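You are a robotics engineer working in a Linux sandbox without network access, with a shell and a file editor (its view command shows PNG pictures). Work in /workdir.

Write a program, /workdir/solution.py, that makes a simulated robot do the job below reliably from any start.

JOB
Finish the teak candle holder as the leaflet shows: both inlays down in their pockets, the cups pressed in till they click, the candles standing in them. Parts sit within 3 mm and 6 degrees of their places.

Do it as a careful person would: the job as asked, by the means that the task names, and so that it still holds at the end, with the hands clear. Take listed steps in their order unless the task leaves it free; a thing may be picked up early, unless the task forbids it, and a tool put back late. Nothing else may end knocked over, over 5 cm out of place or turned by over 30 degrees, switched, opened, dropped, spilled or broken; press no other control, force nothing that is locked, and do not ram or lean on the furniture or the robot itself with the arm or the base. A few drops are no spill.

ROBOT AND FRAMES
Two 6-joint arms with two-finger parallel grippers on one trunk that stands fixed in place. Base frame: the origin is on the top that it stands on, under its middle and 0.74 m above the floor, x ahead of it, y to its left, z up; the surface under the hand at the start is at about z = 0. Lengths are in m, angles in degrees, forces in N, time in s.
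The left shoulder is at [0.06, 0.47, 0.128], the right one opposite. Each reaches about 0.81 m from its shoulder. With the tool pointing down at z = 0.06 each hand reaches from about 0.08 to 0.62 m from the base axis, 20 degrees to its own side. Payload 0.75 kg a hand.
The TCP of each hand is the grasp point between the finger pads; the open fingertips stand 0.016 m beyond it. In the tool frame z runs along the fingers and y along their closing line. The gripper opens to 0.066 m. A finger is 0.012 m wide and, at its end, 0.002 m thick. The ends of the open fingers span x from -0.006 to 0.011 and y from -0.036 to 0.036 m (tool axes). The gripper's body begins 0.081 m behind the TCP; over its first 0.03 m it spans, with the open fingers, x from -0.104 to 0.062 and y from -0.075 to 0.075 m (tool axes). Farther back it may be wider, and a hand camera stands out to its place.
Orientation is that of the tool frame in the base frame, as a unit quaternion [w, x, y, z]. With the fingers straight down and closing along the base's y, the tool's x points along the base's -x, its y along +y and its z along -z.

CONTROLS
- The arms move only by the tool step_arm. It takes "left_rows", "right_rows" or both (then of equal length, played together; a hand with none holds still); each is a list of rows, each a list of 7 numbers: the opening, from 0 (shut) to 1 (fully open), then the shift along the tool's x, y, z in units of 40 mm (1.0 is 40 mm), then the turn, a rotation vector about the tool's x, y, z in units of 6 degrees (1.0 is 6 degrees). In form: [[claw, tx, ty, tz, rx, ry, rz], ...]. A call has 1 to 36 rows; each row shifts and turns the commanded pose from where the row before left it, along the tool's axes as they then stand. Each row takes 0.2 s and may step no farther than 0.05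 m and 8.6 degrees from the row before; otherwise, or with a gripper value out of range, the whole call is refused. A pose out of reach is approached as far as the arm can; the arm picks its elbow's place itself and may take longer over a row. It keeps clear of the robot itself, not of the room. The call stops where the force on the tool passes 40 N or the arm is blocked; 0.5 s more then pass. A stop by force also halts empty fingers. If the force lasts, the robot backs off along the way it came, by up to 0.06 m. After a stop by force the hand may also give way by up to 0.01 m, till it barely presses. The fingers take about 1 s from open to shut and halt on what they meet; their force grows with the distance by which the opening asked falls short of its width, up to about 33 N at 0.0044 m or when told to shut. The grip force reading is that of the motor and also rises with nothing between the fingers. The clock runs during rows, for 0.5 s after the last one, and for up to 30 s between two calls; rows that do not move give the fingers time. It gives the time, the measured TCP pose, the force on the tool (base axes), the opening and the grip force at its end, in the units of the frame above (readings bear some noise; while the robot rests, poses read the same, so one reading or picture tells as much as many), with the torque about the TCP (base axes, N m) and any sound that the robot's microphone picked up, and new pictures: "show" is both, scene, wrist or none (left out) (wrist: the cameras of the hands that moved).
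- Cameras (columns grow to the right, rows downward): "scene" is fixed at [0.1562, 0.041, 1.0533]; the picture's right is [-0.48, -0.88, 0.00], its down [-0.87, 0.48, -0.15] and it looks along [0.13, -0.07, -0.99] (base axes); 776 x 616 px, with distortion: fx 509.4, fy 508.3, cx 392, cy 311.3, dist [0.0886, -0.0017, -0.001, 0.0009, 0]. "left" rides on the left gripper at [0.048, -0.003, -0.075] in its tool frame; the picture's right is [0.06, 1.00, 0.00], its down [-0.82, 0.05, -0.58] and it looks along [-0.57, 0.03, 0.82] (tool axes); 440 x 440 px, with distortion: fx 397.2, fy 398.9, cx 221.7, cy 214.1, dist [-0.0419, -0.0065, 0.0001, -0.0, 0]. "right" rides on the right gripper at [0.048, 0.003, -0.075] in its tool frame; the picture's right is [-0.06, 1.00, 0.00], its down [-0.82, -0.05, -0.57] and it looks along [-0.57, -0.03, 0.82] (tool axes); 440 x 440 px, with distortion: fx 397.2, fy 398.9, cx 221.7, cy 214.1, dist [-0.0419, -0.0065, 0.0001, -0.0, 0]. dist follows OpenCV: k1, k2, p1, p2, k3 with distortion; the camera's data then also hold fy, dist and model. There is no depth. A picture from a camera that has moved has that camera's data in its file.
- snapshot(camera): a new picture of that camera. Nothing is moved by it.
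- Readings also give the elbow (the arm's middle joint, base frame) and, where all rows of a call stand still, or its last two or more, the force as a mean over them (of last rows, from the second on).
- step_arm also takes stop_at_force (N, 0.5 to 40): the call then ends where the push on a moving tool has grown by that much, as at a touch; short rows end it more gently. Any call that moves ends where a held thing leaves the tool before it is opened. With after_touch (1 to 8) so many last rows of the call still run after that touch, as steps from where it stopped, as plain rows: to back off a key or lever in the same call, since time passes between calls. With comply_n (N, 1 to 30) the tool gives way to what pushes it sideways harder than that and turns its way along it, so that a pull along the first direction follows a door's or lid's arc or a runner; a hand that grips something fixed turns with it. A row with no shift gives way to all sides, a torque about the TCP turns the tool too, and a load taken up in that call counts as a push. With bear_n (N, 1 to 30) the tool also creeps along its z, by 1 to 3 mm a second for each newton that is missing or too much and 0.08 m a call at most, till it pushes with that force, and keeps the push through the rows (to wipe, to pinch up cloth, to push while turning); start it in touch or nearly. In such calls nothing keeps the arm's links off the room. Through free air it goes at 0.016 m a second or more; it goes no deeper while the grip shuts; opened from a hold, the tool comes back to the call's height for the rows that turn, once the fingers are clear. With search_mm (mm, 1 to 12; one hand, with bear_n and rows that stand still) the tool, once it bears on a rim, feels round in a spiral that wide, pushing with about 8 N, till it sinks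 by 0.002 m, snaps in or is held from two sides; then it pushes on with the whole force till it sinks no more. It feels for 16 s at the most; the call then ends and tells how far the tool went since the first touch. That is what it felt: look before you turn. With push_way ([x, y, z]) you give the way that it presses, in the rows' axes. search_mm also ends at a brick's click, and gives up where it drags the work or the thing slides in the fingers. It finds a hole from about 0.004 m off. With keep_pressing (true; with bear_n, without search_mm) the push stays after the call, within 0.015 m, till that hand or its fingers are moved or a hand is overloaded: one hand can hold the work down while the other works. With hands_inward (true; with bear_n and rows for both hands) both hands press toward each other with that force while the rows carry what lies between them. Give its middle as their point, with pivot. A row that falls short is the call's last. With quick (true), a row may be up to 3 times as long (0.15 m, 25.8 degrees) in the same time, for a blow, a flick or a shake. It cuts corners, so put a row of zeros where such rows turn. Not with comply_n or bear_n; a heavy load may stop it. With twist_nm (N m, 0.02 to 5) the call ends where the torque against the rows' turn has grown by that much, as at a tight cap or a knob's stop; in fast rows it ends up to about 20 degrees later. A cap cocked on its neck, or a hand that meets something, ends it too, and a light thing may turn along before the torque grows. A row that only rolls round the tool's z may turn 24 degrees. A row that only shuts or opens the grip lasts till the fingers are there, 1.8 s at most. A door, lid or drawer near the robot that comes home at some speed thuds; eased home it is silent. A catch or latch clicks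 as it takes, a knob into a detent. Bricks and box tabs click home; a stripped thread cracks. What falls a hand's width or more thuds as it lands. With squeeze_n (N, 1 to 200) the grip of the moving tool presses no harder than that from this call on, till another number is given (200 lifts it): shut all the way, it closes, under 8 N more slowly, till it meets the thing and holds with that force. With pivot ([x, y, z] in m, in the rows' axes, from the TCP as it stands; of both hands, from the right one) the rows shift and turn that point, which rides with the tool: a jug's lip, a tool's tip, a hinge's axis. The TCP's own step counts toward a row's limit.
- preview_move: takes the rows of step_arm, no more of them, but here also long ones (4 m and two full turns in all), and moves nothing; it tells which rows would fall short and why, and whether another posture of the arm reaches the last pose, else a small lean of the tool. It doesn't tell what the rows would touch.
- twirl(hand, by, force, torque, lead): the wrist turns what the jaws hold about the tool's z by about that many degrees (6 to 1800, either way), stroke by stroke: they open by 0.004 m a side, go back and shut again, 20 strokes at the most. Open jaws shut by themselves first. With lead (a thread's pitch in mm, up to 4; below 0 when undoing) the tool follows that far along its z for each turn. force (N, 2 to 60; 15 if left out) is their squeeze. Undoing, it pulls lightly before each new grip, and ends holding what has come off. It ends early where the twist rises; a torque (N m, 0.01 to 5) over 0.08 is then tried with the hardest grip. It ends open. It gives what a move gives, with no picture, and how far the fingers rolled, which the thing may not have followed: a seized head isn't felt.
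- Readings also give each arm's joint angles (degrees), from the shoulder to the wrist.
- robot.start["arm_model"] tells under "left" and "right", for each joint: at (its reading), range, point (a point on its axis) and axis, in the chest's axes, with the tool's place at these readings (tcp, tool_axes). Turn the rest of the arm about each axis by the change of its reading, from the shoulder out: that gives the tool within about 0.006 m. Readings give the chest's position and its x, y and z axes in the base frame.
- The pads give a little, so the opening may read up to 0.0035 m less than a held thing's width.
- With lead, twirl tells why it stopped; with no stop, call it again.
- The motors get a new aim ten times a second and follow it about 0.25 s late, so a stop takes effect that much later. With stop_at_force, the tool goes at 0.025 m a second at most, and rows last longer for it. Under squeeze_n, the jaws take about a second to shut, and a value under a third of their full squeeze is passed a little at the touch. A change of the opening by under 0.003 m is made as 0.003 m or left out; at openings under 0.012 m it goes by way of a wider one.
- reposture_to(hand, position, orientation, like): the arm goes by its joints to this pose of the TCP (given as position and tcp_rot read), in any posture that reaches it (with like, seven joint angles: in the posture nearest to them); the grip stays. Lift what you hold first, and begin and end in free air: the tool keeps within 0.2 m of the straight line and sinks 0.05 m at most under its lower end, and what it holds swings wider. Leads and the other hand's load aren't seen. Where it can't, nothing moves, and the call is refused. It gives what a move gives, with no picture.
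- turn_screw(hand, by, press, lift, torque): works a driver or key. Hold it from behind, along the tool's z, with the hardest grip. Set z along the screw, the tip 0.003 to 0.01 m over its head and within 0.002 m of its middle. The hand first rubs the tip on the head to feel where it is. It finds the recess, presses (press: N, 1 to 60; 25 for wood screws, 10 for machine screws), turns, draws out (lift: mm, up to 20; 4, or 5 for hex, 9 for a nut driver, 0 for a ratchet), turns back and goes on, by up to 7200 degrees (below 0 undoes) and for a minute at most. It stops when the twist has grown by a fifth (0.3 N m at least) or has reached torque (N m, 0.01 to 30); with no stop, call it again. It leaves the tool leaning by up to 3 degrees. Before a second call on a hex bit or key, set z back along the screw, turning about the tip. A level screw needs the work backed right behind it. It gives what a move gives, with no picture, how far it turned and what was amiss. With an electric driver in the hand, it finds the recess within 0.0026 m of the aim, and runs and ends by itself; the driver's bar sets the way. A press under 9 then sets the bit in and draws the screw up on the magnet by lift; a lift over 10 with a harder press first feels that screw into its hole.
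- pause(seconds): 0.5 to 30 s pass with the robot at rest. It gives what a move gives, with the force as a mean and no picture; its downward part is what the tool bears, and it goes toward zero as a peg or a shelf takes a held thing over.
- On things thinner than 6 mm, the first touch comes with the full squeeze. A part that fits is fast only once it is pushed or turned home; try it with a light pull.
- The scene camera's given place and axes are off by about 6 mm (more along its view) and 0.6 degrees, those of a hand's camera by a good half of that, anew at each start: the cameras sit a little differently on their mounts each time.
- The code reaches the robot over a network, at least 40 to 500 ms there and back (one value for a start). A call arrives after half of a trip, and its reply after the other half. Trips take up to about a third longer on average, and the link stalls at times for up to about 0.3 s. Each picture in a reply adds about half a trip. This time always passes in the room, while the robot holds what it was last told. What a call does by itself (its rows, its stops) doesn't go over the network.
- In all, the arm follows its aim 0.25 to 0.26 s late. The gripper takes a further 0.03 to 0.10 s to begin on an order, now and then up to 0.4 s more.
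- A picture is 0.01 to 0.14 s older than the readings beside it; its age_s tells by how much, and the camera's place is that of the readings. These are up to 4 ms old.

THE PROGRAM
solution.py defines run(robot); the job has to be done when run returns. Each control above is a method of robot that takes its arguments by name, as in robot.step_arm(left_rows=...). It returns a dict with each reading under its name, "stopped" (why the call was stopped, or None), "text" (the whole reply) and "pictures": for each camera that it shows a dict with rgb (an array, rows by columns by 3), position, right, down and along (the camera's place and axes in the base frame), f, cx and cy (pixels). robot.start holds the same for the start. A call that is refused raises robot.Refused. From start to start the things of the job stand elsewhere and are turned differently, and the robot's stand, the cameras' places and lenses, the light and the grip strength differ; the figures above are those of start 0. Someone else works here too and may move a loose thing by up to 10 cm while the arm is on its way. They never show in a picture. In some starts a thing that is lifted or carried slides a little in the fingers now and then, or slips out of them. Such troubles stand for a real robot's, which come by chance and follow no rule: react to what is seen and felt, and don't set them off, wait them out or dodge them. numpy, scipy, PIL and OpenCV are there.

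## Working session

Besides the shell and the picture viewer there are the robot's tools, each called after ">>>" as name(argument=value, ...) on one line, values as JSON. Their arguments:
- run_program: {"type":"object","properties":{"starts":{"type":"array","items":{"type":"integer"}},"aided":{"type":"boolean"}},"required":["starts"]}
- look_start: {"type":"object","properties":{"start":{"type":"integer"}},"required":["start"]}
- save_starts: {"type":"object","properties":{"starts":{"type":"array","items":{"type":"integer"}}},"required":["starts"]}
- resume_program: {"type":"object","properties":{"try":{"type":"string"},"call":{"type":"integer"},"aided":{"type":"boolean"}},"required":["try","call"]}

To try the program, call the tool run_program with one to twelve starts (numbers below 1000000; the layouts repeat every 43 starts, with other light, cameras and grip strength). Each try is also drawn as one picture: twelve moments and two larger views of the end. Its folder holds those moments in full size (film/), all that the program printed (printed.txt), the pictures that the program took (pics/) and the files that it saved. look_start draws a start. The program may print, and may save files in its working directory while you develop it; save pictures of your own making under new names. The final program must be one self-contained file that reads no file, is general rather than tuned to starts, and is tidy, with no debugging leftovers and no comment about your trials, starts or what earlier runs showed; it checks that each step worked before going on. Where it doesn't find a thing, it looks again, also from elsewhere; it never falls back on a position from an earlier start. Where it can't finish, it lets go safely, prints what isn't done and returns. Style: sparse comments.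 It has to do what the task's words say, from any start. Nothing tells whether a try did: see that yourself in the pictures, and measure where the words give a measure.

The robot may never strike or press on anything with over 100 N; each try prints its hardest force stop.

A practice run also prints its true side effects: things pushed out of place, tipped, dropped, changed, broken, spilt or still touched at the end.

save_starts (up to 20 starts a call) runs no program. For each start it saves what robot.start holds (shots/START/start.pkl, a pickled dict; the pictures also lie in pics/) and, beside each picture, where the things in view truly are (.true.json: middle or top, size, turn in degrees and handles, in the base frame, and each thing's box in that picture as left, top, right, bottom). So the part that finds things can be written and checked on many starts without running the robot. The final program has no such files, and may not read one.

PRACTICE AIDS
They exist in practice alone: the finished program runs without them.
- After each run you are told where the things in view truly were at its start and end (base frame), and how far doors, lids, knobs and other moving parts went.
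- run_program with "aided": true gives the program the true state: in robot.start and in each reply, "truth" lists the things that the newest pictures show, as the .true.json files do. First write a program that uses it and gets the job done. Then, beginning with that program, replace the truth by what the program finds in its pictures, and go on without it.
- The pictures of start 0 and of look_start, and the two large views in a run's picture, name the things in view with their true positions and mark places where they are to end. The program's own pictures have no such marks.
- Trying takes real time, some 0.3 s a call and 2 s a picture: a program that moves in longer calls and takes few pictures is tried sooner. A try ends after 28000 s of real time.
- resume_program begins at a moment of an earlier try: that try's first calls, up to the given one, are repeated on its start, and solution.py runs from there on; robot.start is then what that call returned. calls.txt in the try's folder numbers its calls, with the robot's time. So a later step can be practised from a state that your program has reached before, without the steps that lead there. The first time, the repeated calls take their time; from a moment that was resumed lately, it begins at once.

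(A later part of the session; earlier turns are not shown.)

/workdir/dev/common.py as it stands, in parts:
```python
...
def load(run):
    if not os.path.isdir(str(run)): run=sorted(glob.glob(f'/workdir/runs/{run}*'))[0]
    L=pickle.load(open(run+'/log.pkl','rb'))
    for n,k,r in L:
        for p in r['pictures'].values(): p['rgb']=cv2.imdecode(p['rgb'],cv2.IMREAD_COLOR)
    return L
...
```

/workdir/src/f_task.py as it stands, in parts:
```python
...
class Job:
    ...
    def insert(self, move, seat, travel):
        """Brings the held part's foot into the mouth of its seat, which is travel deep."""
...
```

```bash
cd /workdir && cat src/d_scene.py src/e_plan.py
```

```text
# ---------------------------------------------------------------- what stands where

JOINT_DOUBT = np.array([0.8, 0.8, 0.9, 2.6, 2.0, 2.0]) * DEG
JOINT_PLAY = np.array([0.15, 0.2, 0.25, 0.35, 0.45, 0.35]) * DEG
PLACES = TOP[16:-18:7, 30:-28:7].reshape(-1, 3)
SOUGHT_AT = {'slab': [0.05, SLAB_Z], 'part': [0.025], 'candle': [0.03, 0.17]}


def kind_of(name):
    return 'candle' if name in CANDLES else 'slab' if name == 'slab' else 'part'


def bump(centre, width):
    return np.exp(-0.5 * (norm((PLACES - centre)[:, :2], axis=1) / width) ** 2)


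def canonical(thing):
    """Of the poses that look alike, the one with the top up and, for a turned part, with a level y axis."""
    pose, axis = thing.pose, thing.pose[:3, 2]
    if thing.shape is INLAY:
        outward = np.array([-1, 0, 0]) if thing.centre[0] < 0.2 else np.array([0, thing.centre[1], 0])
        flipped = axis[2] < -0.5 or (axis[2] < 0.5 and axis @ outward < 0)
        return pose @ about(INLAY.middle, turn('y', np.pi)) if flipped else pose
    return shift(*pose[:3, 3]) @ turn('z', np.arctan2(axis[1], axis[0])) @ turn('y', lean(pose))


def nearest_copy(shape, pose, reference):
    """Of the poses that look alike, the one that is turned least from the reference."""
    if shape is INLAY:
        copies = [pose] + [pose @ about(INLAY.middle, turn(axis, np.pi)) for axis in 'xyz']
        return max(copies, key=lambda copy: np.trace(copy[:3, :3].T @ reference[:3, :3]))
    between = pose[:3, :3].T @ reference[:3, :3]
    return pose @ turn('z', np.arctan2(between[1, 0] - between[0, 1], between[0, 0] + between[1, 1]))


class Assembly:
    """The slab and the parts in it, with the edges that one view can show."""
    middle, span, distance = SLAB.middle, SLAB.span, SLAB.distance

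    def __init__(self, view, slab, seated):
        rows = [visible_edges(view, slab, seated)]
        for thing in seated:
            edges = visible_edges(view, thing, [slab] + [t for t in seated if t is not thing])
            weight = 0.05 if thing.name in CANDLES else 0.4
            rows.append(np.c_[carry(thing.seat, edges[:, :3]), edges[:, 3:] @ thing.seat[:3, :3].T,
                              np.full(len(edges), weight)])
        self.lines = np.vstack(rows)

    def edges(self, eye):
        return self.lines


class Scene:
    """Keeps the things' poses, and a Kalman filter over both arms' reading errors and the slab's place."""

    def __init__(self, robot):
        self.arms = [Arm(robot, side) for side in ('left', 'right')]
        self.slab = self.rack = None
        self.loose, self.fitted = [], []
        doubt = np.r_[JOINT_DOUBT, [2 * MM] * 3]
        self.covariance = np.diag(np.r_[doubt, doubt, 0, 0, 0] ** 2)
        self.rng = np.random.default_rng(0)
        self.outstanding = {'short candle': 1, 'cup': 3, 'inlay': 2, 'middling candle': 1, 'tall candle': 1}
        self.unseen = {'slab': bump([0.34, 0, 0], 0.15), 'part': 0.1 + (PLACES[:, 1] > -0.2),
                       'candle': 0.05 + bump([0.36, -0.3, 0], 0.1)}
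        self.stations = [self.list_stations(arm) for arm in self.arms]
        self.parked = set()

    def things(self, *but):
        known = [self.slab, self.rack] + self.loose + self.fitted
        return [t for t in known if t is not None and t not in but]

    def set_slab(self, pose):
        self.slab = Thing('slab', SLAB, pose)
        self.covariance[18:] = self.covariance[:, 18:] = 0
        self.covariance[18:, 18:] = np.diag([0.02, 0.02, 4 * DEG]) ** 2

    def sight_slab(self, view, load=(), doubt=1.0):
        """The fit of the slab with all that sits in it, and the frame that its covariance is about; or None."""
        seated = [t for t in self.things() if t.seat is not None]
        others = self.things(self.slab, *seated) + list(load)
        holder = Thing('slab', Assembly(view, self.slab, seated), self.slab.pose)
        edges = visible_edges(view, holder, others)
        points = carry(holder.pose, edges[edges[:, 6] > 0.2, :3])
        if len(points):
            points = points[view.shows(view.project(points))]
        if len(points) < 20 or view.eye[2] < SLAB_Z + 0.03:
            return None
        middle = points.mean(0)
        ray = middle - view.eye
        steps = np.arange(-2, 3) if doubt > 0.5 else np.arange(-1, 2)
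        turns, scales = grid(steps * 2 * DEG * doubt, steps * 0.02)
        guesses = [shift(*ray * s) @ about(middle, turn('z', a)) @ holder.pose for a, s in zip(turns, scales)]
        found = locate(view, holder, others, guesses, 0.035 * doubt * view.focal[0] / norm(ray),
                       doubt * np.array([0.02] * 3 + [4 * DEG] * 3), False, shift(*middle))
        return (found, shift(*middle)) if found.score > 0.45 and found.count > 35 else None

    def calibrate(self, arm, found, anchor):
        first, q = 9 * self.arms.index(arm), arm.q
        slab = self.slab.pose

        def change(state):
            tool = shift(*state[first + 6:first + 9]) @ arm.pose_at(q + state[first:first + 6])
            moved = shift(*state[18:20]) @ slab @ turn('z', state[20])
            return to_step(inv(anchor) @ arm.pose_at(q) @ inv(tool) @ moved @ inv(slab) @ anchor)

        slopes = np.array([change(1e-5 * row) / 1e-5 for row in np.eye(21)]).T
        joints = slopes[:, first:first + 6]
        noise = 4 * found.covariance + joints * JOINT_PLAY ** 2 @ joints.T + np.diag([MM / 2] * 3 + [DEG / 5] * 3) ** 2
        miss = to_step(inv(anchor) @ found.pose @ inv(slab) @ anchor)
        spread = inv(slopes @ self.covariance @ slopes.T + noise)
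        surprise = np.sqrt(miss @ spread @ miss)
        if surprise < 8:
            gain = self.covariance @ slopes.T @ spread
            state = gain @ miss
            self.covariance = (np.eye(21) - gain @ slopes) @ self.covariance
            for k, each in enumerate(self.arms):
                each.error = each.error + state[9 * k:9 * k + 9]
            self.place_slab(shift(*state[18:20]) @ slab @ turn('z', state[20]))
        return surprise < 8

    def place_slab(self, pose):
        self.slab.pose = pose
        for thing in self.things():
            if thing.seat is not None:
                thing.pose = pose @ thing.seat

    def go(self, arm, q, look=False):
        """Takes the arm to these joint angles, with the other one out of the way."""
        for other in self.arms:
            if other is not arm:
                self.park(other)
        self.parked.discard(arm)
        arm.travel(find_route(arm, q, self.things(), self.rng), look)

    def park(self, arm):
        if arm not in self.parked:
            q = arm.joints_for(shift(0.25, 0.48 * arm.sign, 0.27) @ facing(0, 0))
            arm.travel(find_route(arm, q, self.things(), self.rng))
            self.parked.add(arm)

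    def look(self, arm, names=None):
        """Takes in the hand camera's picture: the slab first, then the loose parts."""
        view = arm.view()
        if self.slab is None:
            self.find_slab(view)
        if self.slab is not None:
            sighting = self.sight_slab(view, arm.load, 1 if arm.sightings < 1 else 0.4)
            if sighting and self.calibrate(arm, *sighting):
                arm.sightings += sighting[0].count / 300
                view = arm.view()
            if arm.sightings >= 0.6:
                self.take_stock(view, self.outstanding if names is None else names)
        return view

    def find_slab(self, view):
        pose, share = spot_slab(view)
        self.unseen['slab'] *= np.where(self.covered(view, np.eye(4)[None], 'slab')[0], 0.2, 1)
        if share > 0.15:
            self.unseen['slab'] += share * bump(pose[:3, 3], 0.07)
        if share > 0.66:
            self.set_slab(pose if pose[1, 0] < 0 else pose @ turn('z', np.pi))
            sighting = self.sight_slab(view)
            if sighting is None or sighting[0].score < 0.6:
                self.slab = None

    def take_stock(self, view, names):
        for name in names:
            if not self.outstanding[name]:
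                continue
            known = [t for t in self.loose if t.name == name]
            others = self.things(*known)
            found = discover(view, name, others)
            if name in CANDLES and not found and not known and self.rack is not None:
                found = discover(view, name, others, lying=True)
            for thing, merit in found:
                thing.pose, thing.rank = canonical(thing), merit - norm(thing.centre - view.eye)
                twins = [t for t in known if name in CANDLES or norm(t.centre - thing.centre) < 0.027]
                if all(thing.rank > t.rank - 0.05 for t in twins):
                    self.loose = [t for t in self.loose if t not in twins] + [thing]
            for thing in known:
                if thing in self.loose and name not in CANDLES and self.is_gone(view, thing):
                    self.lose(thing)
        if names is self.outstanding:
            for kind in ('part', 'candle'):
                self.unseen[kind] *= np.where(self.covered(view, np.eye(4)[None], kind)[0], 0.15, 1)
        candles = [t for t in self.loose if t.name in CANDLES and lean(t.pose) < 10 * DEG]
        if len(candles) == 3:
            feet = np.array([t.pose[:3, 3] for t in candles])
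            along = np.linalg.svd(feet - feet.mean(0))[2][0]
            pose = shift(*feet.mean(0)[:2], BOARD_Z + 2 * RACK.half[2]) @ turn('z', np.arctan2(along[1], along[0]))
            self.rack = Thing('rack', RACK, pose)

    def is_gone(self, view, thing):
        pixel, distance = view.project(thing.centre[None]), norm(thing.centre - view.eye)
        if distance > min(0.45, 1.7 * view.eye[2]) or not view.shows(pixel)[0]:
            return False
        around = view.silhouette(thing.centre + 1.5 * (carry(thing.pose, thing.shape.hull) - thing.centre)) > 0
        return (view.room[around].min() > 1 and (view.evidence[thing.name][around] > 0.5).mean() < 0.04
                and not any(hidden(thing.centre[None], view.eye, other)[0] for other in self.things(thing)))

    def lose(self, thing):
        """Forgets a part and marks its surroundings for a new search."""
        self.loose = [t for t in self.loose if t is not thing]
        kind = kind_of(thing.name)
        self.unseen[kind] = np.maximum(self.unseen[kind], 0.05 + 3 * bump(thing.centre, 0.08))

    def covered(self, view, motions, kind):
        """For the view moved by each motion, the places that it shows well."""
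        good = np.ones((len(motions), len(PLACES)), bool)
        eyes = carry(motions, view.eye[None])
        for z in SOUGHT_AT[kind]:
            points = PLACES + z * UP
            pixels = np.clip(view.project(carry(inv(motions), points)), -9, 2000)
            distance = norm(points - eyes, axis=-1)
            good &= sample(view.room, pixels) > 0.022 * view.focal[0] / distance
            good &= distance < np.minimum(0.5, 1.7 * (eyes[..., 2] - z) + z)
            if kind == 'candle':
                good &= norm((points - eyes)[..., :2], axis=-1) > 0.07
            if kind != 'slab' and self.slab is not None and z < SLAB_Z:
                crossing = points + (eyes - points) * (SLAB_Z - z) / (eyes[..., 2:] - z)
                good &= self.slab.distance((points + crossing) / 2) > 0.015
                good &= self.slab.distance(crossing) > 0.015
        return good

    @staticmethod
    def list_stations(arm):
        x, y, azimuth, tilt = grid([0.14, 0.22, 0.3, 0.38], np.arange(-0.08, 0.45, 0.085) * arm.sign,
                                   np.arange(-150, 151, 30) * DEG, np.array([-26, -10, 8]) * DEG)
        q = arm.joints_for(shift(x, y, 0.27) @ facing(azimuth, tilt))
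        return q[in_range(q)]

    def search(self, kind, done, arms=None, views=14):
        """Looks from one station after another, where most of what is still unseen will show."""
        for _ in range(views):
            if done():
                return True
            options = []
            for arm, q in zip(self.arms, self.stations):
                if arms and arm not in arms:
                    continue
                shown = self.covered(arm.template, arm.pose_at(q), kind) @ self.unseen[kind]
                effort = 0.06 * np.abs(q - arm.q).max(1) + 0.1 * (arm in self.parked)
                worth = shown / self.unseen[kind].sum() / (1 + 2 * effort)
                for k in np.argsort(-worth)[:25]:
                    if clearance(arm, q[k][None], self.things(), hand_balls(FULL_OPENING), True)[0] > 0.025:
                        options.append((worth[k], arm, k))
                        break
            _, arm, k = max(options, key=lambda option: option[0])
            index = self.arms.index(arm)
            q = self.stations[index][k]
            self.stations[index] = np.delete(self.stations[index], k, 0)
            self.go(arm, q, look=True)
            self.look(arm)
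        return done()

    def find(self, name, count=1):
        if not self.search(kind_of(name), lambda: sum(t.name == name for t in self.loose) >= count):
            raise Trouble(f'no {name} found')

    def survey(self):
        """Finds the slab, gauges both arms against it, and then finds the parts."""
        for arm in self.arms[::-1] + self.arms[1:]:
            if not arm.sightings:
                self.look(arm)
        if not self.search('slab', lambda: self.slab is not None):
            raise Trouble('no slab found')
        for arm in self.arms[::-1]:
            def gauged():
                self.unseen['slab'] = 1e-3 + bump(self.slab.centre, 0.06)
                return arm.sightings > 1.5

            self.search('slab', gauged, [arm], views=4)
        for name, count in self.outstanding.items():
            self.search(kind_of(name), lambda: sum(t.name == name for t in self.loose) >= count, views=6)


# ---------------------------------------------------------------- choosing grasps

HOVER = 50 * MM
NO_WAY = 1e3
Move = namedtuple('Move', 'cost arm thing grasp goal release final')


def grasps(name):
    """Tool frames in the part's frame, by kind of grasp and by copy under its symmetry; and each kind's cost."""
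    if name in CANDLES:
        length = SHAPES[name].height
        tilt, height = grid(np.arange(-75, 61, 7.5) * DEG, np.arange(length - 44 * MM, 48 * MM, -18 * MM))
        cost = np.minimum((tilt / (20 * DEG)) ** 2, 1.5) + (length - 44 * MM - height) / 0.05
        tips = shift(z=height) @ facing(0, tilt)
    else:
        tilt = np.arange(-55, 56, 5) * DEG
        lowest = POCKET_DEPTH + 3 * MM if name == 'inlay' else 24 * MM
        cost = (tilt / (35 * DEG)) ** 2
        tips = shift(z=lowest + 4.5 * MM * np.abs(np.sin(tilt))) @ facing(0, tilt)
    copies = turn('z', np.arange(0, 360, 180 if name == 'inlay' else 15) * DEG)
    return copies @ (tips @ inv(TIP))[:, None], cost


def posture_cost(arm, tools, things):
    """How awkward these tool poses are for the arm."""
    q = arm.joints_for(tools.reshape(-1, 4, 4))
    cost = np.full(len(q), NO_WAY)
    good = ((q > JOINT_LOW + 4 * DEG) & (q < JOINT_HIGH - 4 * DEG)).all(1)
    if good.any():
        q = q[good]
        balls = hand_balls(FULL_OPENING)
        near_tips = balls[:, 2] > 0
        tips, rest = clearance(arm, q, things, balls[near_tips]), clearance(arm, q, things, balls[~near_tips], True)
        cost[good] = (np.where((tips > 1 * MM) & (rest > 6 * MM), 0, NO_WAY) + np.maximum(0, 1 - rest / 0.018) * 2
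                      + np.maximum(0, 1 - (q[:, 2] - JOINT_LOW[2]) / (25 * DEG))
                      + np.maximum(0, 1 - q[:, 4] / (35 * DEG)) + 0.1 * np.abs(q[:, 3]) + 0.08 * np.abs(q[:, 5]))
    return cost.reshape(tools.shape[:-2])


def pick_cost(arm, tools, things, lift):
    cost = 12 * np.maximum(0, np.abs(tools[..., 2, 1]) - 0.1) ** 2 + 0.6 * (1 + tools[..., 2, 2])
    cost = cost + posture_cost(arm, tools, things)
    for other in (tools @ shift(z=-HOVER), shift(z=lift) @ tools):
        able = cost < NO_WAY
        cost[able] += 0.3 * posture_cost(arm, other[able], things)
    return np.where(cost > 0.29 * NO_WAY, NO_WAY, cost)


def sight_cost(arm, in_hand):
    """How badly the camera sees the foot of a part that is held so."""
    foot, axis = in_hand[..., :3, 3], in_hand[..., :3, 2]
    slant = np.arccos((unit(arm.mount[:3, 3] - foot) * axis).sum(-1))
    row = arm.template.project(foot)[..., 1]
    return (np.maximum(0, 1 - slant / (11 * DEG)) * 6 + np.maximum(0, slant / (55 * DEG) - 1) * 5
            + np.maximum(0, 45 - row) / 8)


def lift_of(name):
    return 45 * MM if name in CANDLES else 35 * MM


def free_spots(scene, thing):
    """Upright poses in which the part can be set down for a new grasp."""
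    if thing.name in CANDLES:
        cups = [t for t in scene.fitted if t.name == 'cup']
        empty = [c for c in cups if all(norm((t.centre - c.centre)[:2]) > 0.02 for t in scene.things(*cups)
                                        if t.name in CANDLES)]
        return np.array([c.pose @ shift(z=CUP_FLOOR) for c in empty]).reshape(-1, 4, 4)
    x, y = grid(np.arange(0.235, 0.48, 0.04), np.arange(-0.24, 0.29, 0.04))
    points = np.c_[x, y, np.full(len(x), 0.025)]
    free = np.min([t.distance(points) for t in scene.things(thing)], axis=0) > 0.058
    yaws = np.arange(0, 180, 20) * DEG if thing.name == 'inlay' else np.zeros(1)
    return (shift(x[free], y[free], BOARD_Z)[:, None] @ turn('z', yaws)).reshape(-1, 4, 4)


def plan_move(scene, things, goals):
    """The best next move of one of the things: to one of the goals, or else to a spot for a new grasp."""
    name = things[0].name
    frames, kind_cost = grasps(name)
    lift, moves = lift_of(name), []

    def handling(poses, thing):
        return [pick_cost(arm, poses[:, None, None] @ frames, scene.things(thing), lift) for arm in scene.arms]

    def offer(total, a, thing, pick, poses, place, final):
        m, k = np.unravel_index(total.argmin(), total.shape)
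        moves.append(Move(total[m, k], scene.arms[a], thing, frames[k, pick[k].argmin()], poses[m],
                          frames[k, place[m, k].argmin()], m if final else None))

    seeing = [sight_cost(arm, inv(frames[:, 0])) for arm in scene.arms]
    for thing in things:
        picks = [cost[0] for cost in handling(thing.pose[None], thing)]
        places = handling(goals, thing)
        finish = [place.min(-1) + kind_cost + sight for place, sight in zip(places, seeing)]
        for a in range(2):
            offer(picks[a].min(-1) + finish[a], a, thing, picks[a], goals, places[a], True)
        detour = 4.0 if name in CANDLES else 1.3
        spots = free_spots(scene, thing)
        if min(move.cost for move in moves) > detour + 0.9 and len(spots):
            downs = handling(spots, thing)
            onward = np.min([(down.min(-1) + end.min(0)).min(1) for down, end in zip(downs, finish)], axis=0)
            onward += detour + 2 * norm(spots[:, :3, 3] - thing.pose[:3, 3], axis=1)
            for a in range(2):
                care = kind_cost + seeing[a] if name in CANDLES else 0.2 * kind_cost
                total = picks[a].min(-1) + 0.5 * downs[a].min(-1) + care + onward[:, None]
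                offer(total, a, thing, picks[a], spots, downs[a], False)
    best = min(moves, key=lambda move: move.cost)
    if best.cost >= NO_WAY / 2:
        raise Trouble(f'the {name} is out of reach')
    return best
```

```bash
cd /workdir && cat src/f_task.py dev/spy.py dev/shim.py dev/common.py dev/viz.py dev/truthlib.py
```

```text
# ---------------------------------------------------------------- the job

GRIP_WIDTHS = {'inlay': (43, 50), 'cup': (22, 31)}


def angle_between(a, b):
    return norm(to_step(inv(a) @ b)[3:])


class Job:
    def __init__(self, robot):
        self.scene = Scene(robot)

    # ---- picking up

    def track(self, arm, thing, reach):
        """Refits a resting part in the hand's picture."""
        view = arm.view()
        upright = lean(thing.pose) < 6 * DEG
        if upright:
            thing.pose = nearest_copy(thing.shape, thing.pose, thing.pose)
        ray = thing.centre - view.eye
        guesses = [shift(*unit(ray) * depth) @ thing.pose for depth in np.linspace(-0.6, 0.6, 5) * reach]
        tilt = (1.5 if upright else 3) * DEG
        found = locate(view, thing, self.scene.things(thing), guesses, reach * view.focal[0] / norm(ray),
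                       [reach, reach, reach / 3, tilt, tilt, 4 * DEG], level=False)
        if found.score < 0.45 or found.count < 25:
            return False
        thing.pose = nearest_copy(thing.shape, found.pose, thing.pose)
        return True

    def inspect(self, arm, thing):
        """Looks afresh how the part rests."""
        view = self.scene.look(arm, names=())
        if thing.name in CANDLES:
            return self.track(arm, thing, 0.014)
        found, merit = identify(view, thing.name, thing.centre, self.scene.things(thing))
        if found is None or merit < 0.3:
            return False
        thing.pose, thing.rank = nearest_copy(thing.shape, found.pose, thing.pose), merit - 0.1
        return True

    def approach(self, name, goals):
        """Plans the next move and brings the hand over its part."""
        scene = self.scene
        things = [t for t in scene.loose if t.name == name]
        for _ in range(4):
            move = plan_move(scene, things, goals)
            arm, thing, before = move.arm, move.thing, move.thing.pose
            scene.go(arm, arm.joints_for(thing.pose @ move.grasp @ shift(z=-HOVER)), look=True)
            if not self.inspect(arm, thing):
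                scene.lose(thing)
                raise Trouble(f'the {name} is not where it was')
            cost = pick_cost(arm, (thing.pose @ move.grasp)[None], scene.things(thing), lift_of(name))[0]
            if angle_between(before, thing.pose) < 12 * DEG and cost < NO_WAY:
                return move
            thing.pose, things = canonical(thing), [thing]
        raise Trouble(f'no steady view of the {name}')

    def pick(self, move):
        arm, thing, scene = move.arm, move.thing, self.scene
        arm.glide(thing.pose @ move.grasp @ shift(z=-20 * MM), look=True)
        for attempt in range(5):
            if not self.track(arm, thing, 6 * MM):
                arm.glide(arm.pose @ shift(z=-HOVER))
                raise Trouble(f'lost sight of the {thing.name}')
            goal = thing.pose @ move.grasp
            miss = to_step(inv(goal) @ arm.pose)
            if attempt == 4 or (np.abs(miss[:3]) < np.array([1.3, 1.5, 1.2]) * MM).all():
                break
            arm.glide(goal, pace=0.008, look=True)
        arm.grip(0)
        arm.grip(0)
        least, most = np.array(GRIP_WIDTHS.get(thing.name, (16, 24))) * MM
        if not least < arm.opening < most:
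            self.let_go(arm)
            raise Trouble(f'the grasp of the {thing.name} failed')
        scene.loose.remove(thing)
        arm.held, arm.in_hand, thing.seat = thing, inv(arm.pose) @ thing.pose, None
        arm.in_hand[1, 3] -= carry(arm.in_hand, (move.grasp @ TIP)[:3, 3])[1]
        arm.glide(shift(z=lift_of(thing.name)) @ arm.pose, pace=0.01, look=True)
        self.check_hold(arm, arm.view())

    def check_hold(self, arm, view):
        """Refits the held part, which may have slid or swung between the fingers."""
        part, others = arm.load[0], self.scene.things()
        pinch = arm.pose @ TIP
        spread = np.array([3 * MM, 1 * MM, 2 * MM, 2 * DEG, 4 * DEG, 2 * DEG])
        reach = 0.004 * view.focal[0] / norm(part.centre - view.eye)
        found = locate(view, part, others, [part.pose], reach, spread, False, pinch)
        if found.score < 0.55:
            swings, drops = grid(np.arange(-30, 31, 5) * DEG, np.array([-4, 0, 4, 8]) * MM)
            guesses = shift(z=-drops) @ pinch @ turn('y', swings) @ inv(pinch) @ part.pose
            wider = locate(view, part, others, guesses, 2 * reach, spread, False, pinch, tries=6, loose=True)
            found = max(found, wider, key=explained)
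        if found.score < 0.35:
            raise Trouble(f'the {part.name} does not show in the hand')
        arm.in_hand = inv(arm.pose) @ nearest_copy(part.shape, found.pose, part.pose)
        return found

    def let_go(self, arm):
        arm.grip(FULL_OPENING)
        arm.grip(FULL_OPENING)
        arm.held = None
        arm.glide(arm.pose @ shift(z=-HOVER), look=True)

    # ---- putting down

    def carry_to(self, move, height):
        arm = move.arm
        goal = shift(z=height) @ move.goal @ move.release
        part = nearest_copy(move.thing.shape, move.goal, goal @ arm.in_hand)
        self.scene.go(arm, arm.joints_for(shift(z=height) @ part @ inv(arm.in_hand)), look=True)
        return part

    def set_down(self, move):
        arm, thing = move.arm, move.thing
        goal = self.carry_to(move, 25 * MM)
        self.check_hold(arm, arm.view())
        arm.glide(shift(z=5 * MM) @ goal @ inv(arm.in_hand), pace=0.008)
        arm.glide(shift(z=-2.5 * MM) @ goal @ inv(arm.in_hand), pace=0.003, free=False)
        self.let_go(arm)
        thing.pose = goal
        self.scene.loose.append(thing)

    def measure(self, arm, seat):
        """The held part's pose and its seat's, both as one picture shows them."""
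        view = arm.view()
        self.check_hold(arm, view)
        sighting = self.scene.sight_slab(view, arm.load, 0.25)
        if sighting is None:
            raise Trouble('the slab does not show')
        part = arm.pose @ arm.in_hand
        return part, nearest_copy(arm.held.shape, sighting[0].pose @ seat, part)

    def peck(self, arm, aim, depth):
        """Lifts and comes down on the aim, always the same way so that the joints' friction repeats."""
        aside = np.cross(UP, unit((aim[:3, 3] - arm.shoulder) * [1, 1, 0])) * MM
        offsets = [5 * MM * UP, 9 * MM * UP + 2.5 * aside, 9 * MM * UP + 2.5 * aside, 8 * MM * UP + aside]
        offsets += [z * UP for z in np.arange(6 * MM, -depth - 1e-6, -2 * MM)]
        path = arm.joints_for(np.array([shift(*offset) @ aim for offset in offsets + offsets[-1:]]))
        arm.follow(path, look=True, free=depth < 0)

    def insert(self, move, seat, travel):
        """Brings the held part's foot into the mouth of its seat, which is travel deep."""
        arm = move.arm
        self.carry_to(move, travel + 22 * MM)
        self.scene.look(arm, names=())
        part, home = self.measure(arm, seat)
        arm.glide(shift(z=travel + 8 * MM) @ home @ inv(arm.in_hand), pace=0.008, look=True)
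        part, home = self.measure(arm, seat)
        aim = shift(z=travel) @ home @ inv(arm.in_hand)
        self.peck(arm, aim, -2 * MM)
        part, home = self.measure(arm, seat)
        aim = shift(z=travel) @ home @ inv(arm.in_hand)
        for attempt in range(10):
            self.peck(arm, aim, 6 * MM)
            part, home = self.measure(arm, seat)
            miss = to_step(inv(home) @ part)
            if miss[2] < travel - 3 * MM:
                break
            aim = home @ to_frame(-0.8 * miss * [1, 1, 0, 1, 1, 1] + [0, 0, travel, 0, 0, 0]) @ shift(z=-travel) @ inv(home) @ aim
        else:
            raise Trouble(f'the {move.thing.name} does not go in')
        for attempt in range(4):
            arm.glide(shift(z=-miss[2] - 4 * MM) @ arm.pose, pace=0.003, look=True, free=False)
            part, home = self.measure(arm, seat)
            before, miss = miss, to_step(inv(home) @ part)
            if miss[2] < 1 * MM or before[2] - miss[2] < 0.5 * MM:
                break
        return miss

    def press(self, arm, seat):
        for force in (10, 18, 25, 31):
            extra = arm.jacobian(arm.q)[:3].T @ (-force * UP) / STIFFNESS
            arm.follow([arm.q], look=True, free=False, extra=[extra * s for s in (0.5, 0.8, 1, 1)])
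            self.measure(arm, seat)
            if 'click' in arm.reply['text']:
                break
        arm.follow([arm.q], free=False)

    def deliver(self, name, seats, travel):
        """Puts one part of this name into one of the seats."""
        scene = self.scene
        for _ in range(4):
            scene.find(name)
            move = self.approach(name, scene.slab.pose @ np.array(seats))
            self.pick(move)
            if move.final is None:
                self.set_down(move)
                continue
            seat = seats.pop(move.final)
            self.insert(move, seat, travel)
            if name == 'cup':
                self.press(move.arm, seat)
            self.let_go(move.arm)
            move.thing.seat, move.thing.pose = seat, scene.slab.pose @ seat
            scene.fitted.append(move.thing)
            scene.outstanding[name] -= 1
            return

    def run(self):
        scene = self.scene
        scene.survey()
        pockets = [shift(x, 0, -POCKET_DEPTH) for x in POCKETS]
        holes = [shift(x, 0, -SPIGOT) for x in HOLES]
        for _ in range(2):
            self.deliver('inlay', pockets, POCKET_DEPTH)
        for _ in range(3):
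            self.deliver('cup', holes, SPIGOT)
        sockets = {name: shift(x, 0, CUP_FLOOR - SPIGOT) for name, x in zip(CANDLES, HOLES)}
        for name in sorted(sockets, key=lambda n: -norm((scene.slab.pose @ sockets[n])[:3, 3] - scene.arms[1].shoulder)):
            self.deliver(name, [sockets[name]], CUP.height - CUP_FLOOR)
        for arm in scene.arms:
            scene.park(arm)


def run(robot):
    Job(robot).run()


# ======== dev spy
np.set_printoptions(precision=1, suppress=True, linewidth=200)
NOTE = []
_LOG = open('spy.txt', 'w')
_U = np.array([1e3, 1e3, 1e3, 57.3, 57.3, 57.3])
def say(*a):
    r = globals().get('REC')
    print('%3d' % (len(r.log) - 1 if r else 0), *a, file=_LOG, flush=True)
def _wrap(owner, name, after=None, before=None):
    f = owner[name] if isinstance(owner, dict) else getattr(owner, name)
    def g(*a, **k):
        if before: before(*a, **k)
        try: r = f(*a, **k)
        except Trouble as e:
            if not getattr(e, 'told', 0): say('TROUBLE', name, e); e.told = 1
            raise
        if after: after(r, *a, **k)
        return r
    owner.__setitem__(name, g) if isinstance(owner, dict) else setattr(owner, name, g)
def _keep(tag, arm, things):
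    NOTE.append((len(REC.log) - 1, tag, arm.side, arm.pose, arm.mount, arm.opening, [(t.name, t.pose.copy()) for t in things]))
def _tilt(g): return -np.degrees(np.arctan2(inv(g)[0, 2], -inv(g)[2, 2]))
_wrap(globals(), 'plan_move', lambda m, *a: say('plan', m.thing.name, m.thing.centre * 1e3, 'lean %.0f' % (lean(m.thing.pose) / DEG), m.arm.side, 'tilt %.0f' % _tilt(m.grasp), 'final', m.final, 'cost %.1f' % m.cost))
_wrap(Scene, 'survey', lambda r, s: say('survey', s.slab.pose[:2, 3] * 1e3, '%.1f' % (heading(s.slab.pose) / DEG), [(t.name[:3], (t.centre[:2] * 1e3).round().tolist(), round(lean(t.pose) / DEG)) for t in s.loose]))
_wrap(Scene, 'look', lambda r, s, arm, *a, **k: _keep('look', arm, s.things()))
_wrap(Job, 'track', lambda r, j, arm, t, *a: (_keep('track %s' % r, arm, [t]), r or say('track failed')))
_wrap(Job, 'inspect', lambda r, j, arm, t: _keep('inspect %s' % r, arm, [t]))
_wrap(Job, 'pick', lambda r, j, m: say('picked', 'open %.1f' % (m.arm.opening * 1e3), 'F', m.arm.reading('finger_force'), 'off', to_step(inv(m.grasp @ TIP) @ inv(m.arm.in_hand) @ TIP) * _U))
def _hold(r, j, arm, view): _hold.last = r; _keep('hold %.2f' % r.score, arm, arm.load)
_wrap(Job, 'check_hold', _hold)
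def _slab(r, *a, **k): _slab.last = r
_wrap(Scene, 'sight_slab', _slab)
def _meas(r, j, arm, seat, *a, **k):
    f = _slab.last[0]; NOTE[-1][-1].append(('slab', f.pose)); NOTE[-1][-1].extend((t.name, f.pose @ t.seat) for t in j.scene.fitted)
    say('  miss', to_step(inv(r[1]) @ r[0]) * _U, 'hold %.2f slab %.2f/%d' % (_hold.last.score, f.score, f.count), 'Fz', arm.reading('ft_force')[2], 'tip', to_step(inv(TIP) @ arm.in_hand)[[0, 2, 4]] * _U[[0, 2, 4]] % [1e9, 1e9, 360] if 0 else (inv(TIP) @ arm.in_hand)[:3, 3] * 1e3, '%.1f' % _tilt(inv(arm.in_hand)))
_wrap(Job, 'measure', _meas)
def _sent(r, arm, *a, **k):
    extra = [l for l in arm.reply['text'].splitlines() if not l.startswith(('t:', 'left_', 'right_', 'chest', 'left joints', 'right joints'))]
    if extra: say('TEXT', extra)
_wrap(Arm, 'send', _sent)
for _n in ('approach', 'set_down', 'insert', 'press', 'deliver'): _wrap(Job, _n)


# ======== dev shim
import pickle as _pk, traceback as _tb, time as _time
class _Rec:
    def __init__(s, robot):
        s._r = robot; s.start = robot.start; s.Refused = robot.Refused; s.log = []; s._keep('start', {}, robot.start)
    def _keep(s, name, kw, r):
        c = dict(r); c.pop('text', None) if name == 'start' else None
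        c['pictures'] = {k: {**p, 'rgb': cv2.imencode('.png', np.ascontiguousarray(p['rgb']))[1]} for k, p in r.get('pictures', {}).items()}
        s.log.append((name, kw, c))
    def __getattr__(s, name):
        def f(**kw):
            r = getattr(s._r, name)(**kw); s._keep(name, kw, r); return r
        return f
_run = run
def run(robot):
    rec = _Rec(robot); t0 = _time.time(); c0 = _time.process_time()
    globals()['REC'] = rec
    try:
        _run(rec)
    except Exception:
        _tb.print_exc(); print(_tb.format_exc()); raise
    finally:
        _pk.dump(rec.log, open('log.pkl', 'wb'))
        if 'NOTE' in globals(): _pk.dump(NOTE, open('note.pkl', 'wb'))
        print('wall %.0f cpu %.0f pics %d' % (_time.time() - t0, _time.process_time() - c0, sum(len(e[2]['pictures']) for e in rec.log)))
import sys,glob,pickle,json,os
import numpy as np, cv2
np.set_printoptions(precision=2,suppress=True,linewidth=200)
def source(files=None): return ''.join(open(f).read() for f in (files or sorted(glob.glob('/workdir/src/*.py'))))
def load(run):
    if not os.path.isdir(str(run)): run=sorted(glob.glob(f'/workdir/runs/{run}*'))[0]
    L=pickle.load(open(run+'/log.pkl','rb'))
    for n,k,r in L:
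        for p in r['pictures'].values(): p['rgb']=cv2.imdecode(p['rgb'],cv2.IMREAD_COLOR)
    return L
class Fake:
    class Refused(Exception): pass
    def __init__(s,start): s.start=start
def shot(i): return pickle.load(open(f'/workdir/shots/{i}/start.pkl','rb'))
def truth(i):
    T={}
    for j in (i,i+43):
      if j==i or len(T)<11 and j<60:
        for c in ('scene','left','right'):
            for t in json.load(open(f'/workdir/shots/{j}/pics/000_{c}.true.json'))['things']:
                if not any(k[0]==t['name'] and np.abs(np.subtract(k[1],t['centre'])).max()<.004 for k in T): T[(t['name'],tuple(t['centre']))]=t
    return list(T.values())
import sys; sys.path.insert(0,'/workdir/dev')
from zoom import tile
def canvas(view,k=1):
    g=110/max(np.percentile(view.rgb.mean(-1),70),20)
    return cv2.resize(np.clip(view.rgb[...,::-1]*g,0,255).astype(np.uint8),None,fx=k,fy=k,interpolation=cv2.INTER_CUBIC)
def draw(im,view,thing,others=(),col=(0,255,0),k=1,r=0):
    e=visible_edges(view,thing,others)
    if not len(e): return im
    uv=view.project(carry(thing.pose,e[:,:3]))
    for u in uv[view.shows(uv)]:
        p=np.round((u+.5)*k-.5).astype(int)
        if r: cv2.circle(im,(int(p[0]),int(p[1])),r,col,-1)
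        else: im[p[1],p[0]]=col
    return im
def crop(im,view,thing,k,half=None,out=300,text=''):
    c=(view.project(thing.centre)+.5)*k
    half=half or 1.15*thing.shape.span/norm(thing.centre-view.eye)*400*k
    s=out/2/half
    o=cv2.warpAffine(im,np.array([[s,0,out/2-c[0]*s],[0,s,out/2-c[1]*s]]),(out,out),flags=cv2.INTER_LINEAR)[::-1,::-1].copy()
    cv2.putText(o,text,(2,12),0,.42,(0,255,255)); return o
def label(im,text):
    im=im[::-1,::-1].copy(); cv2.putText(im,text,(2,12),0,.45,(0,255,255)); return im
def read_pose(r,side):
    w,x,y,z=r[side+'_tcp_rot']; return frame(Rotation.from_quat([x,y,z,w]).as_matrix(),r[side+'_position'])

def true_things(T):
    out=[]
    for t in T:
        c=np.array(t['centre']); n=t['name']; y=t['yaw']*DEG
        if n=='teak slab': out.append(Thing('slab',SLAB,shift(c[0],c[1],SLAB_Z)@turn('z',y)))
        elif 'board' in n: out.append(Thing('rack',RACK,shift(c[0],c[1],.033)@turn('z',y)@shift(.27)))
        elif 'leaflet' in n: pass
        else:
            name={'butterfly inlay':'inlay','brass candle cup':'cup'}.get(n,n); sh=SHAPES[name]
            th=Thing(name,sh,shift(*c)@turn('z',y)@turn('y',t['tilt']*DEG)@shift(*-sh.middle)); th.tilt=t['tilt']; out.append(th)
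    return out
```

```bash
cd /workdir && for s in 0 14 30; do echo "== $s"; cut -c1-260 runs/009_start$s/spy.txt | head -90; done; tail -5 runs/009_start0/calls.txt | cut -c1-200
```

```text
== 0
  9 survey [330.7 -73.4] -88.0 [('cup', [190.0, 32.0], 1), ('cup', [441.0, -2.0], 2), ('inl', [240.0, 194.0], 88), ('tal', [361.0, -289.0], 0), ('cup', [352.0, 301.0], 1), ('inl', [392.0, 227.0], 2), ('sho', [380.0, -338.0], 1), ('inl', [461.0, -210.0], 89), (
  9 plan inlay [391.9 226.8  17.6] lean 2 left tilt 10 final 0 cost 0.5
 16 picked open 46.8 F 33.2 off [ 0.9 -0.1  0.1  0.2 -0.1  0.4]
 17   miss [-0.9  3.  30.1 -0.4  0.  -0.8] hold 0.83 slab 0.90/215 Fz -4.5 tip [ 1.8 -0.1 12.9] 9.6
 18   miss [-0.4  1.4 13.6  0.   0.5  0.1] hold 0.85 slab 0.90/235 Fz 1.4 tip [ 1.9 -0.1 13. ] 9.7
 19   miss [ 0.5  0.7 11.3  0.  -0.   0. ] hold 0.85 slab 0.89/237 Fz 0.5 tip [ 1.9 -0.1 13. ] 9.8
 20   miss [-0.3  0.3  5.4 -0.1  0.5  0. ] hold 0.83 slab 0.86/237 Fz 1.1 tip [ 2.1 -0.1 13. ] 10.2
 21   miss [-0.1  0.3 -1.6 -0.1  0.4 -0.3] hold 0.86 slab 0.85/242 Fz 4.9 tip [ 2.1 -0.2 13. ] 10.3
 24 plan inlay [ 461.1 -209.8   15.8] lean 89 right tilt -45 final None cost 3.1
 26 TROUBLE approach the inlay is not where it was
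== 14
  9 TROUBLE send the right arm was stopped: stopped in row 6 (right hand): the arm was blocked (upper arm on something outside); the commanded pose is now the measured one
== 30
 10 TROUBLE send the right arm was stopped: stopped in row 6 (right hand): the arm was blocked (upper arm on something outside); the commanded pose is now the measured one
22 70.1 s step_arm
23 71.0 s step_arm
24 72.6 s step_arm
25 79.4 s step_arm
26 83.9 s step_arm
```

View /workdir/runs/009_start0/film.png

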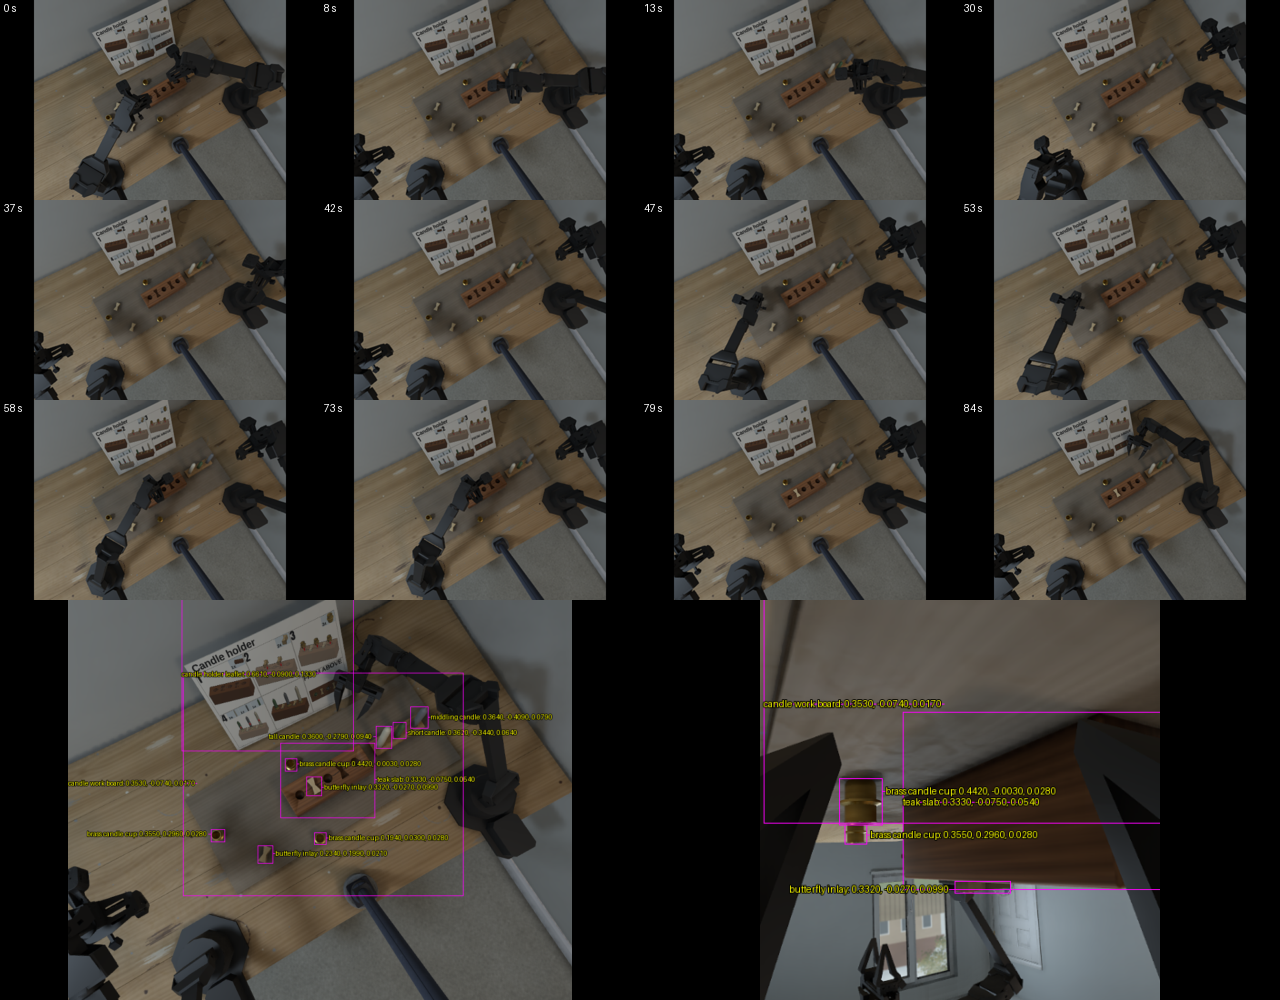

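```bash
cd /workdir && cat > /tmp/a.py <<'E'
import sys; sys.path.insert(0,'dev')
from common import *
for s in (14,30):
    L=load(f'runs/009_start{s}')
    for i,(n,k,r) in enumerate(L):
        print(i,n,list(k), r['t'], 'L',np.array(r['left_joint angles']),'R',np.array(r['right_joint angles']), np.array(r['right_elbow']), np.array(r['right_position']))
    print(L[-2][2]['text'][:600])
print(L[0][2]['arm_model']['right'])
E
python3 /tmp/a.py
```

```text
0 start [] 0.0 L [ 37.   -6.    0.   81.7   0.  105.4  37. ] R [ 62.5  33.    0.   35.8   0.1 112.5  61.9] [ 0.16 -0.28  0.35] [ 0.29 -0.04  0.26]
1 step_arm ['left_rows'] 4.1 L [ -3.3 -31.5   0.  111.    0.5 100.3  -3.2] R [ 62.5  33.    0.   35.8   0.1 112.6  61.9] [ 0.16 -0.28  0.35] [ 0.29 -0.04  0.26]
2 step_arm ['right_rows', 'show'] 6.5 L [ -3.4 -31.6   0.  111.2   0.5 100.3  -3.3] R [ 83.3  21.9   0.   52.3  -7.  101.2  51.5] [ 0.08 -0.3   0.38] [ 0.14 -0.    0.27]
3 step_arm ['right_rows', 'show'] 11.9 L [ -3.5 -31.7   0.  111.3   0.5 100.2  -3.4] R [81.4  2.5  0.  79.7 -7.  92.9 50.8] [ 0.07 -0.4   0.42] [ 0.14 -0.09  0.27]
4 step_arm ['right_rows'] 17.6 L [ -3.5 -31.7   0.  111.3   0.5 100.2  -3.4] R [ -4.9 -31.4   0.  111.5   1.  100.6  -3.3] [-0.05 -0.46  0.41] [ 0.25 -0.48  0.27]
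5 step_arm ['left_rows', 'show'] 21.4 L [ 37.5  10.2   0.   70.1  -8.5 106.5 -54.6] R [ -5.1 -31.5   0.  111.6   1.1 100.6  -3.5] [-0.05 -0.46  0.41] [ 0.25 -0.48  0.27]
6 step_arm ['left_rows', 'show'] 26.3 L [ 46.1  -2.7   0.   85.9  -7.8 101.5 -43.3] R [ -5.2 -31.5   0.  111.7   1.1 100.6  -3.5] [-0.04 -0.46  0.41] [ 0.25 -0.48  0.27]
7 step_arm ['left_rows'] 32.2 L [ -3.5 -32.1   0.  111.7   0.3  97.3  -1.5] R [ -5.2 -31.5   0.  111.7   1.1 100.6  -3.6] [-0.05 -0.46  0.41] [ 0.25 -0.48  0.27]
8 step_arm ['right_rows', 'show'] 34.4 L [ -3.5 -32.2   0.  111.7   0.4  97.4  -1.5] R [ 16.1 -51.1   0.  120.7   0.8 104.5  -4.4] [-0.13 -0.52  0.36] [ 0.16 -0.44  0.27]
9 reposture_to ['hand', 'position', 'orientation', 'like'] 35.9 L [ -3.5 -32.2   0.  111.7   0.5  97.4  -1.5] R [ 16.2 -50.8   0.  120.7   0.3 104.6  -3.6] [-0.13 -0.52  0.36] [ 0.16 -0.44  0.27]
t: 34.4
left_position: [0.2561, 0.4805, 0.2685]
left_tcp_rot: [0.027, -0.017, 0.999, -0.003]
left_ft_force: [-1.6, -1.0, -1.3]
left_moment: [0.08, -0.08, 0.06]
left_opening: 0.066
left_finger_force: 0.1
left_joint angles: [-3.5, -32.2, 0.0, 111.7, 0.4, 97.4, -1.5]
left_elbow: [-0.0492, 0.4631, 0.4139]
right_position: [0.1604, -0.4382, 0.2686]
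right_tcp_rot: [0.051, -0.179, 0.982, 0.012]
right_ft_force: [-0.5, 2.0, -3.7]
right_moment: [-0.06, 0.08, -0.12]
right_opening: 0.066
right_finger_force: 0.2
right_joint angles: [16.1, -51.1, 0.0, 120.7, 0.8, 104.5, -4.4]
right_elbow: [-0.1292, -0.524, 0
0 start [] 0.0 L [50.4  9.1  0.  72.7  0.  99.4 50.2] R [ 52.1  18.1   0.   60.    0.1 103.2  51.6] [ 0.15 -0.35  0.4 ] [ 0.33 -0.12  0.26]
1 step_arm ['right_rows'] 5.0 L [50.4  9.2  0.  72.6  0.  99.6 50.2] R [ -4.2 -31.8   0.  111.4   0.6 100.2  -4. ] [-0.05 -0.46  0.41] [ 0.25 -0.48  0.27]
2 step_arm ['left_rows', 'show'] 7.8 L [ 61.3   2.6   0.   79.5   0.2 107.9   1.3] R [ -4.3 -31.8   0.  111.5   0.7 100.2  -4. ] [-0.05 -0.46  0.41] [ 0.25 -0.48  0.27]
3 step_arm ['left_rows'] 13.7 L [ -4.1 -31.3   0.  111.7  -0.9 100.4  -4.3] R [ -4.3 -31.9   0.  111.7   0.7 100.1  -4. ] [-0.05 -0.46  0.41] [ 0.25 -0.48  0.27]
4 step_arm ['right_rows', 'show'] 17.1 L [ -4.2 -31.4   0.  111.9  -0.9 100.4  -4.3] R [ 37.9 -10.4   0.   94.3   6.2  91.5 -51.8] [ 0.06 -0.47  0.43] [ 0.3  -0.26  0.27]
5 step_arm ['right_rows', 'show'] 21.6 L [ -4.3 -31.5   0.  112.   -0.9 100.4  -4.3] R [ 54.5  10.6   0.   69.   -4.7 107.1 -37.4] [ 0.13 -0.38  0.41] [ 0.3  -0.17  0.27]
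6 step_arm ['right_rows'] 28.4 L [ -4.3 -31.5   0.  112.   -0.9 100.4  -4.3] R [ -4.  -32.3   0.  111.5   3.   98.5  -4.1] [-0.05 -0.46  0.41] [ 0.25 -0.47  0.27]
7 step_arm ['left_rows', 'show'] 31.8 L [ 54.5  11.5   0.   68.7  -8.8 109.5 -35.3] R [ -4.  -32.3   0.  111.7   3.   98.4  -4. ] [-0.05 -0.46  0.41] [ 0.25 -0.47  0.27]
8 step_arm ['left_rows'] 37.6 L [ -4.4 -31.4   0.  111.5  -0.5 100.4  -2.1] R [ -4.1 -32.4   0.  111.8   3.1  98.4  -3.9] [-0.05 -0.46  0.41] [ 0.25 -0.47  0.27]
9 step_arm ['right_rows', 'show'] 39.3 L [ -4.4 -31.6   0.  111.6  -0.5 100.3  -2. ] R [ 15.4 -50.1   0.  120.    2.7 102.8  -6. ] [-0.13 -0.52  0.37] [ 0.17 -0.43  0.27]
10 reposture_to ['hand', 'position', 'orientation', 'like'] 40.2 L [ -4.4 -31.6   0.  111.6  -0.5 100.3  -2. ] R [ 15.5 -49.8   0.  120.    2.  102.8  -5.5] [-0.12 -0.52  0.37] [ 0.17 -0.43  0.27]
t: 39.3
left_position: [0.2472, 0.4859, 0.2669]
left_tcp_rot: [-0.004, -0.022, 1.0, 0.004]
left_ft_force: [-0.4, 0.3, -0.5]
left_moment: [-0.04, 0.04, -0.04]
left_opening: 0.0661
left_finger_force: 0.1
left_joint angles: [-4.4, -31.6, 0.0, 111.6, -0.5, 100.3, -2.0]
left_elbow: [-0.046, 0.4621, 0.4151]
right_position: [0.1685, -0.4308, 0.2715]
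right_tcp_rot: [0.062, -0.191, 0.979, 0.027]
right_ft_force: [0.3, -3.8, -3.6]
right_moment: [-0.1, 0.14, 0.0]
right_opening: 0.0661
right_finger_force: 0.1
right_joint angles: [15.4, -50.1, 0.0, 120.0, 2.7, 102.8, -6.0]
right_elbow: [-0.1251, -0.521, 0.3
{'at': [52.06, 18.12, 0.0, 60.04, 0.1, 103.21, 51.57], 'range': [[-175.0, 175.0], [-104.0, 70.0], [0.0, 0.0], [2.0, 178.0], [-175.0, 175.0], [-105.0, 126.0], [-175.0, 175.0]], 'point': [[0.06, -0.47, -0.048], [0.06, -0.47, 0.0], [0.06, -0.47, 0.0], [0.1522, -0.3518, 0.2666], [0.2725, -0.1974, 0.3077], [0.3327, -0.1202, 0.3282], [0.331, -0.1221, 0.2235]], 'axis': [[0.0, 0.0, 1.0], [-0.7886, 0.6149, 0.0], [0.0, 0.0, 0.0], [-0.7886, 0.6149, 0.0], [0.6018, 0.7718, 0.2052], [-0.7888, 0.6146, 0.0017], [-0.0161, -0.0178, -0.9997]], 'slides': [False, False, False, False, False, False, False], 'tcp': [0.3296, -0.1238, 0.1285], 'tool_axes': [[-0.9998, -0.008, 0.0154], [-0.0083, 0.9998, -0.0177], [-0.0153, -0.0178, -0.9997]]}
```

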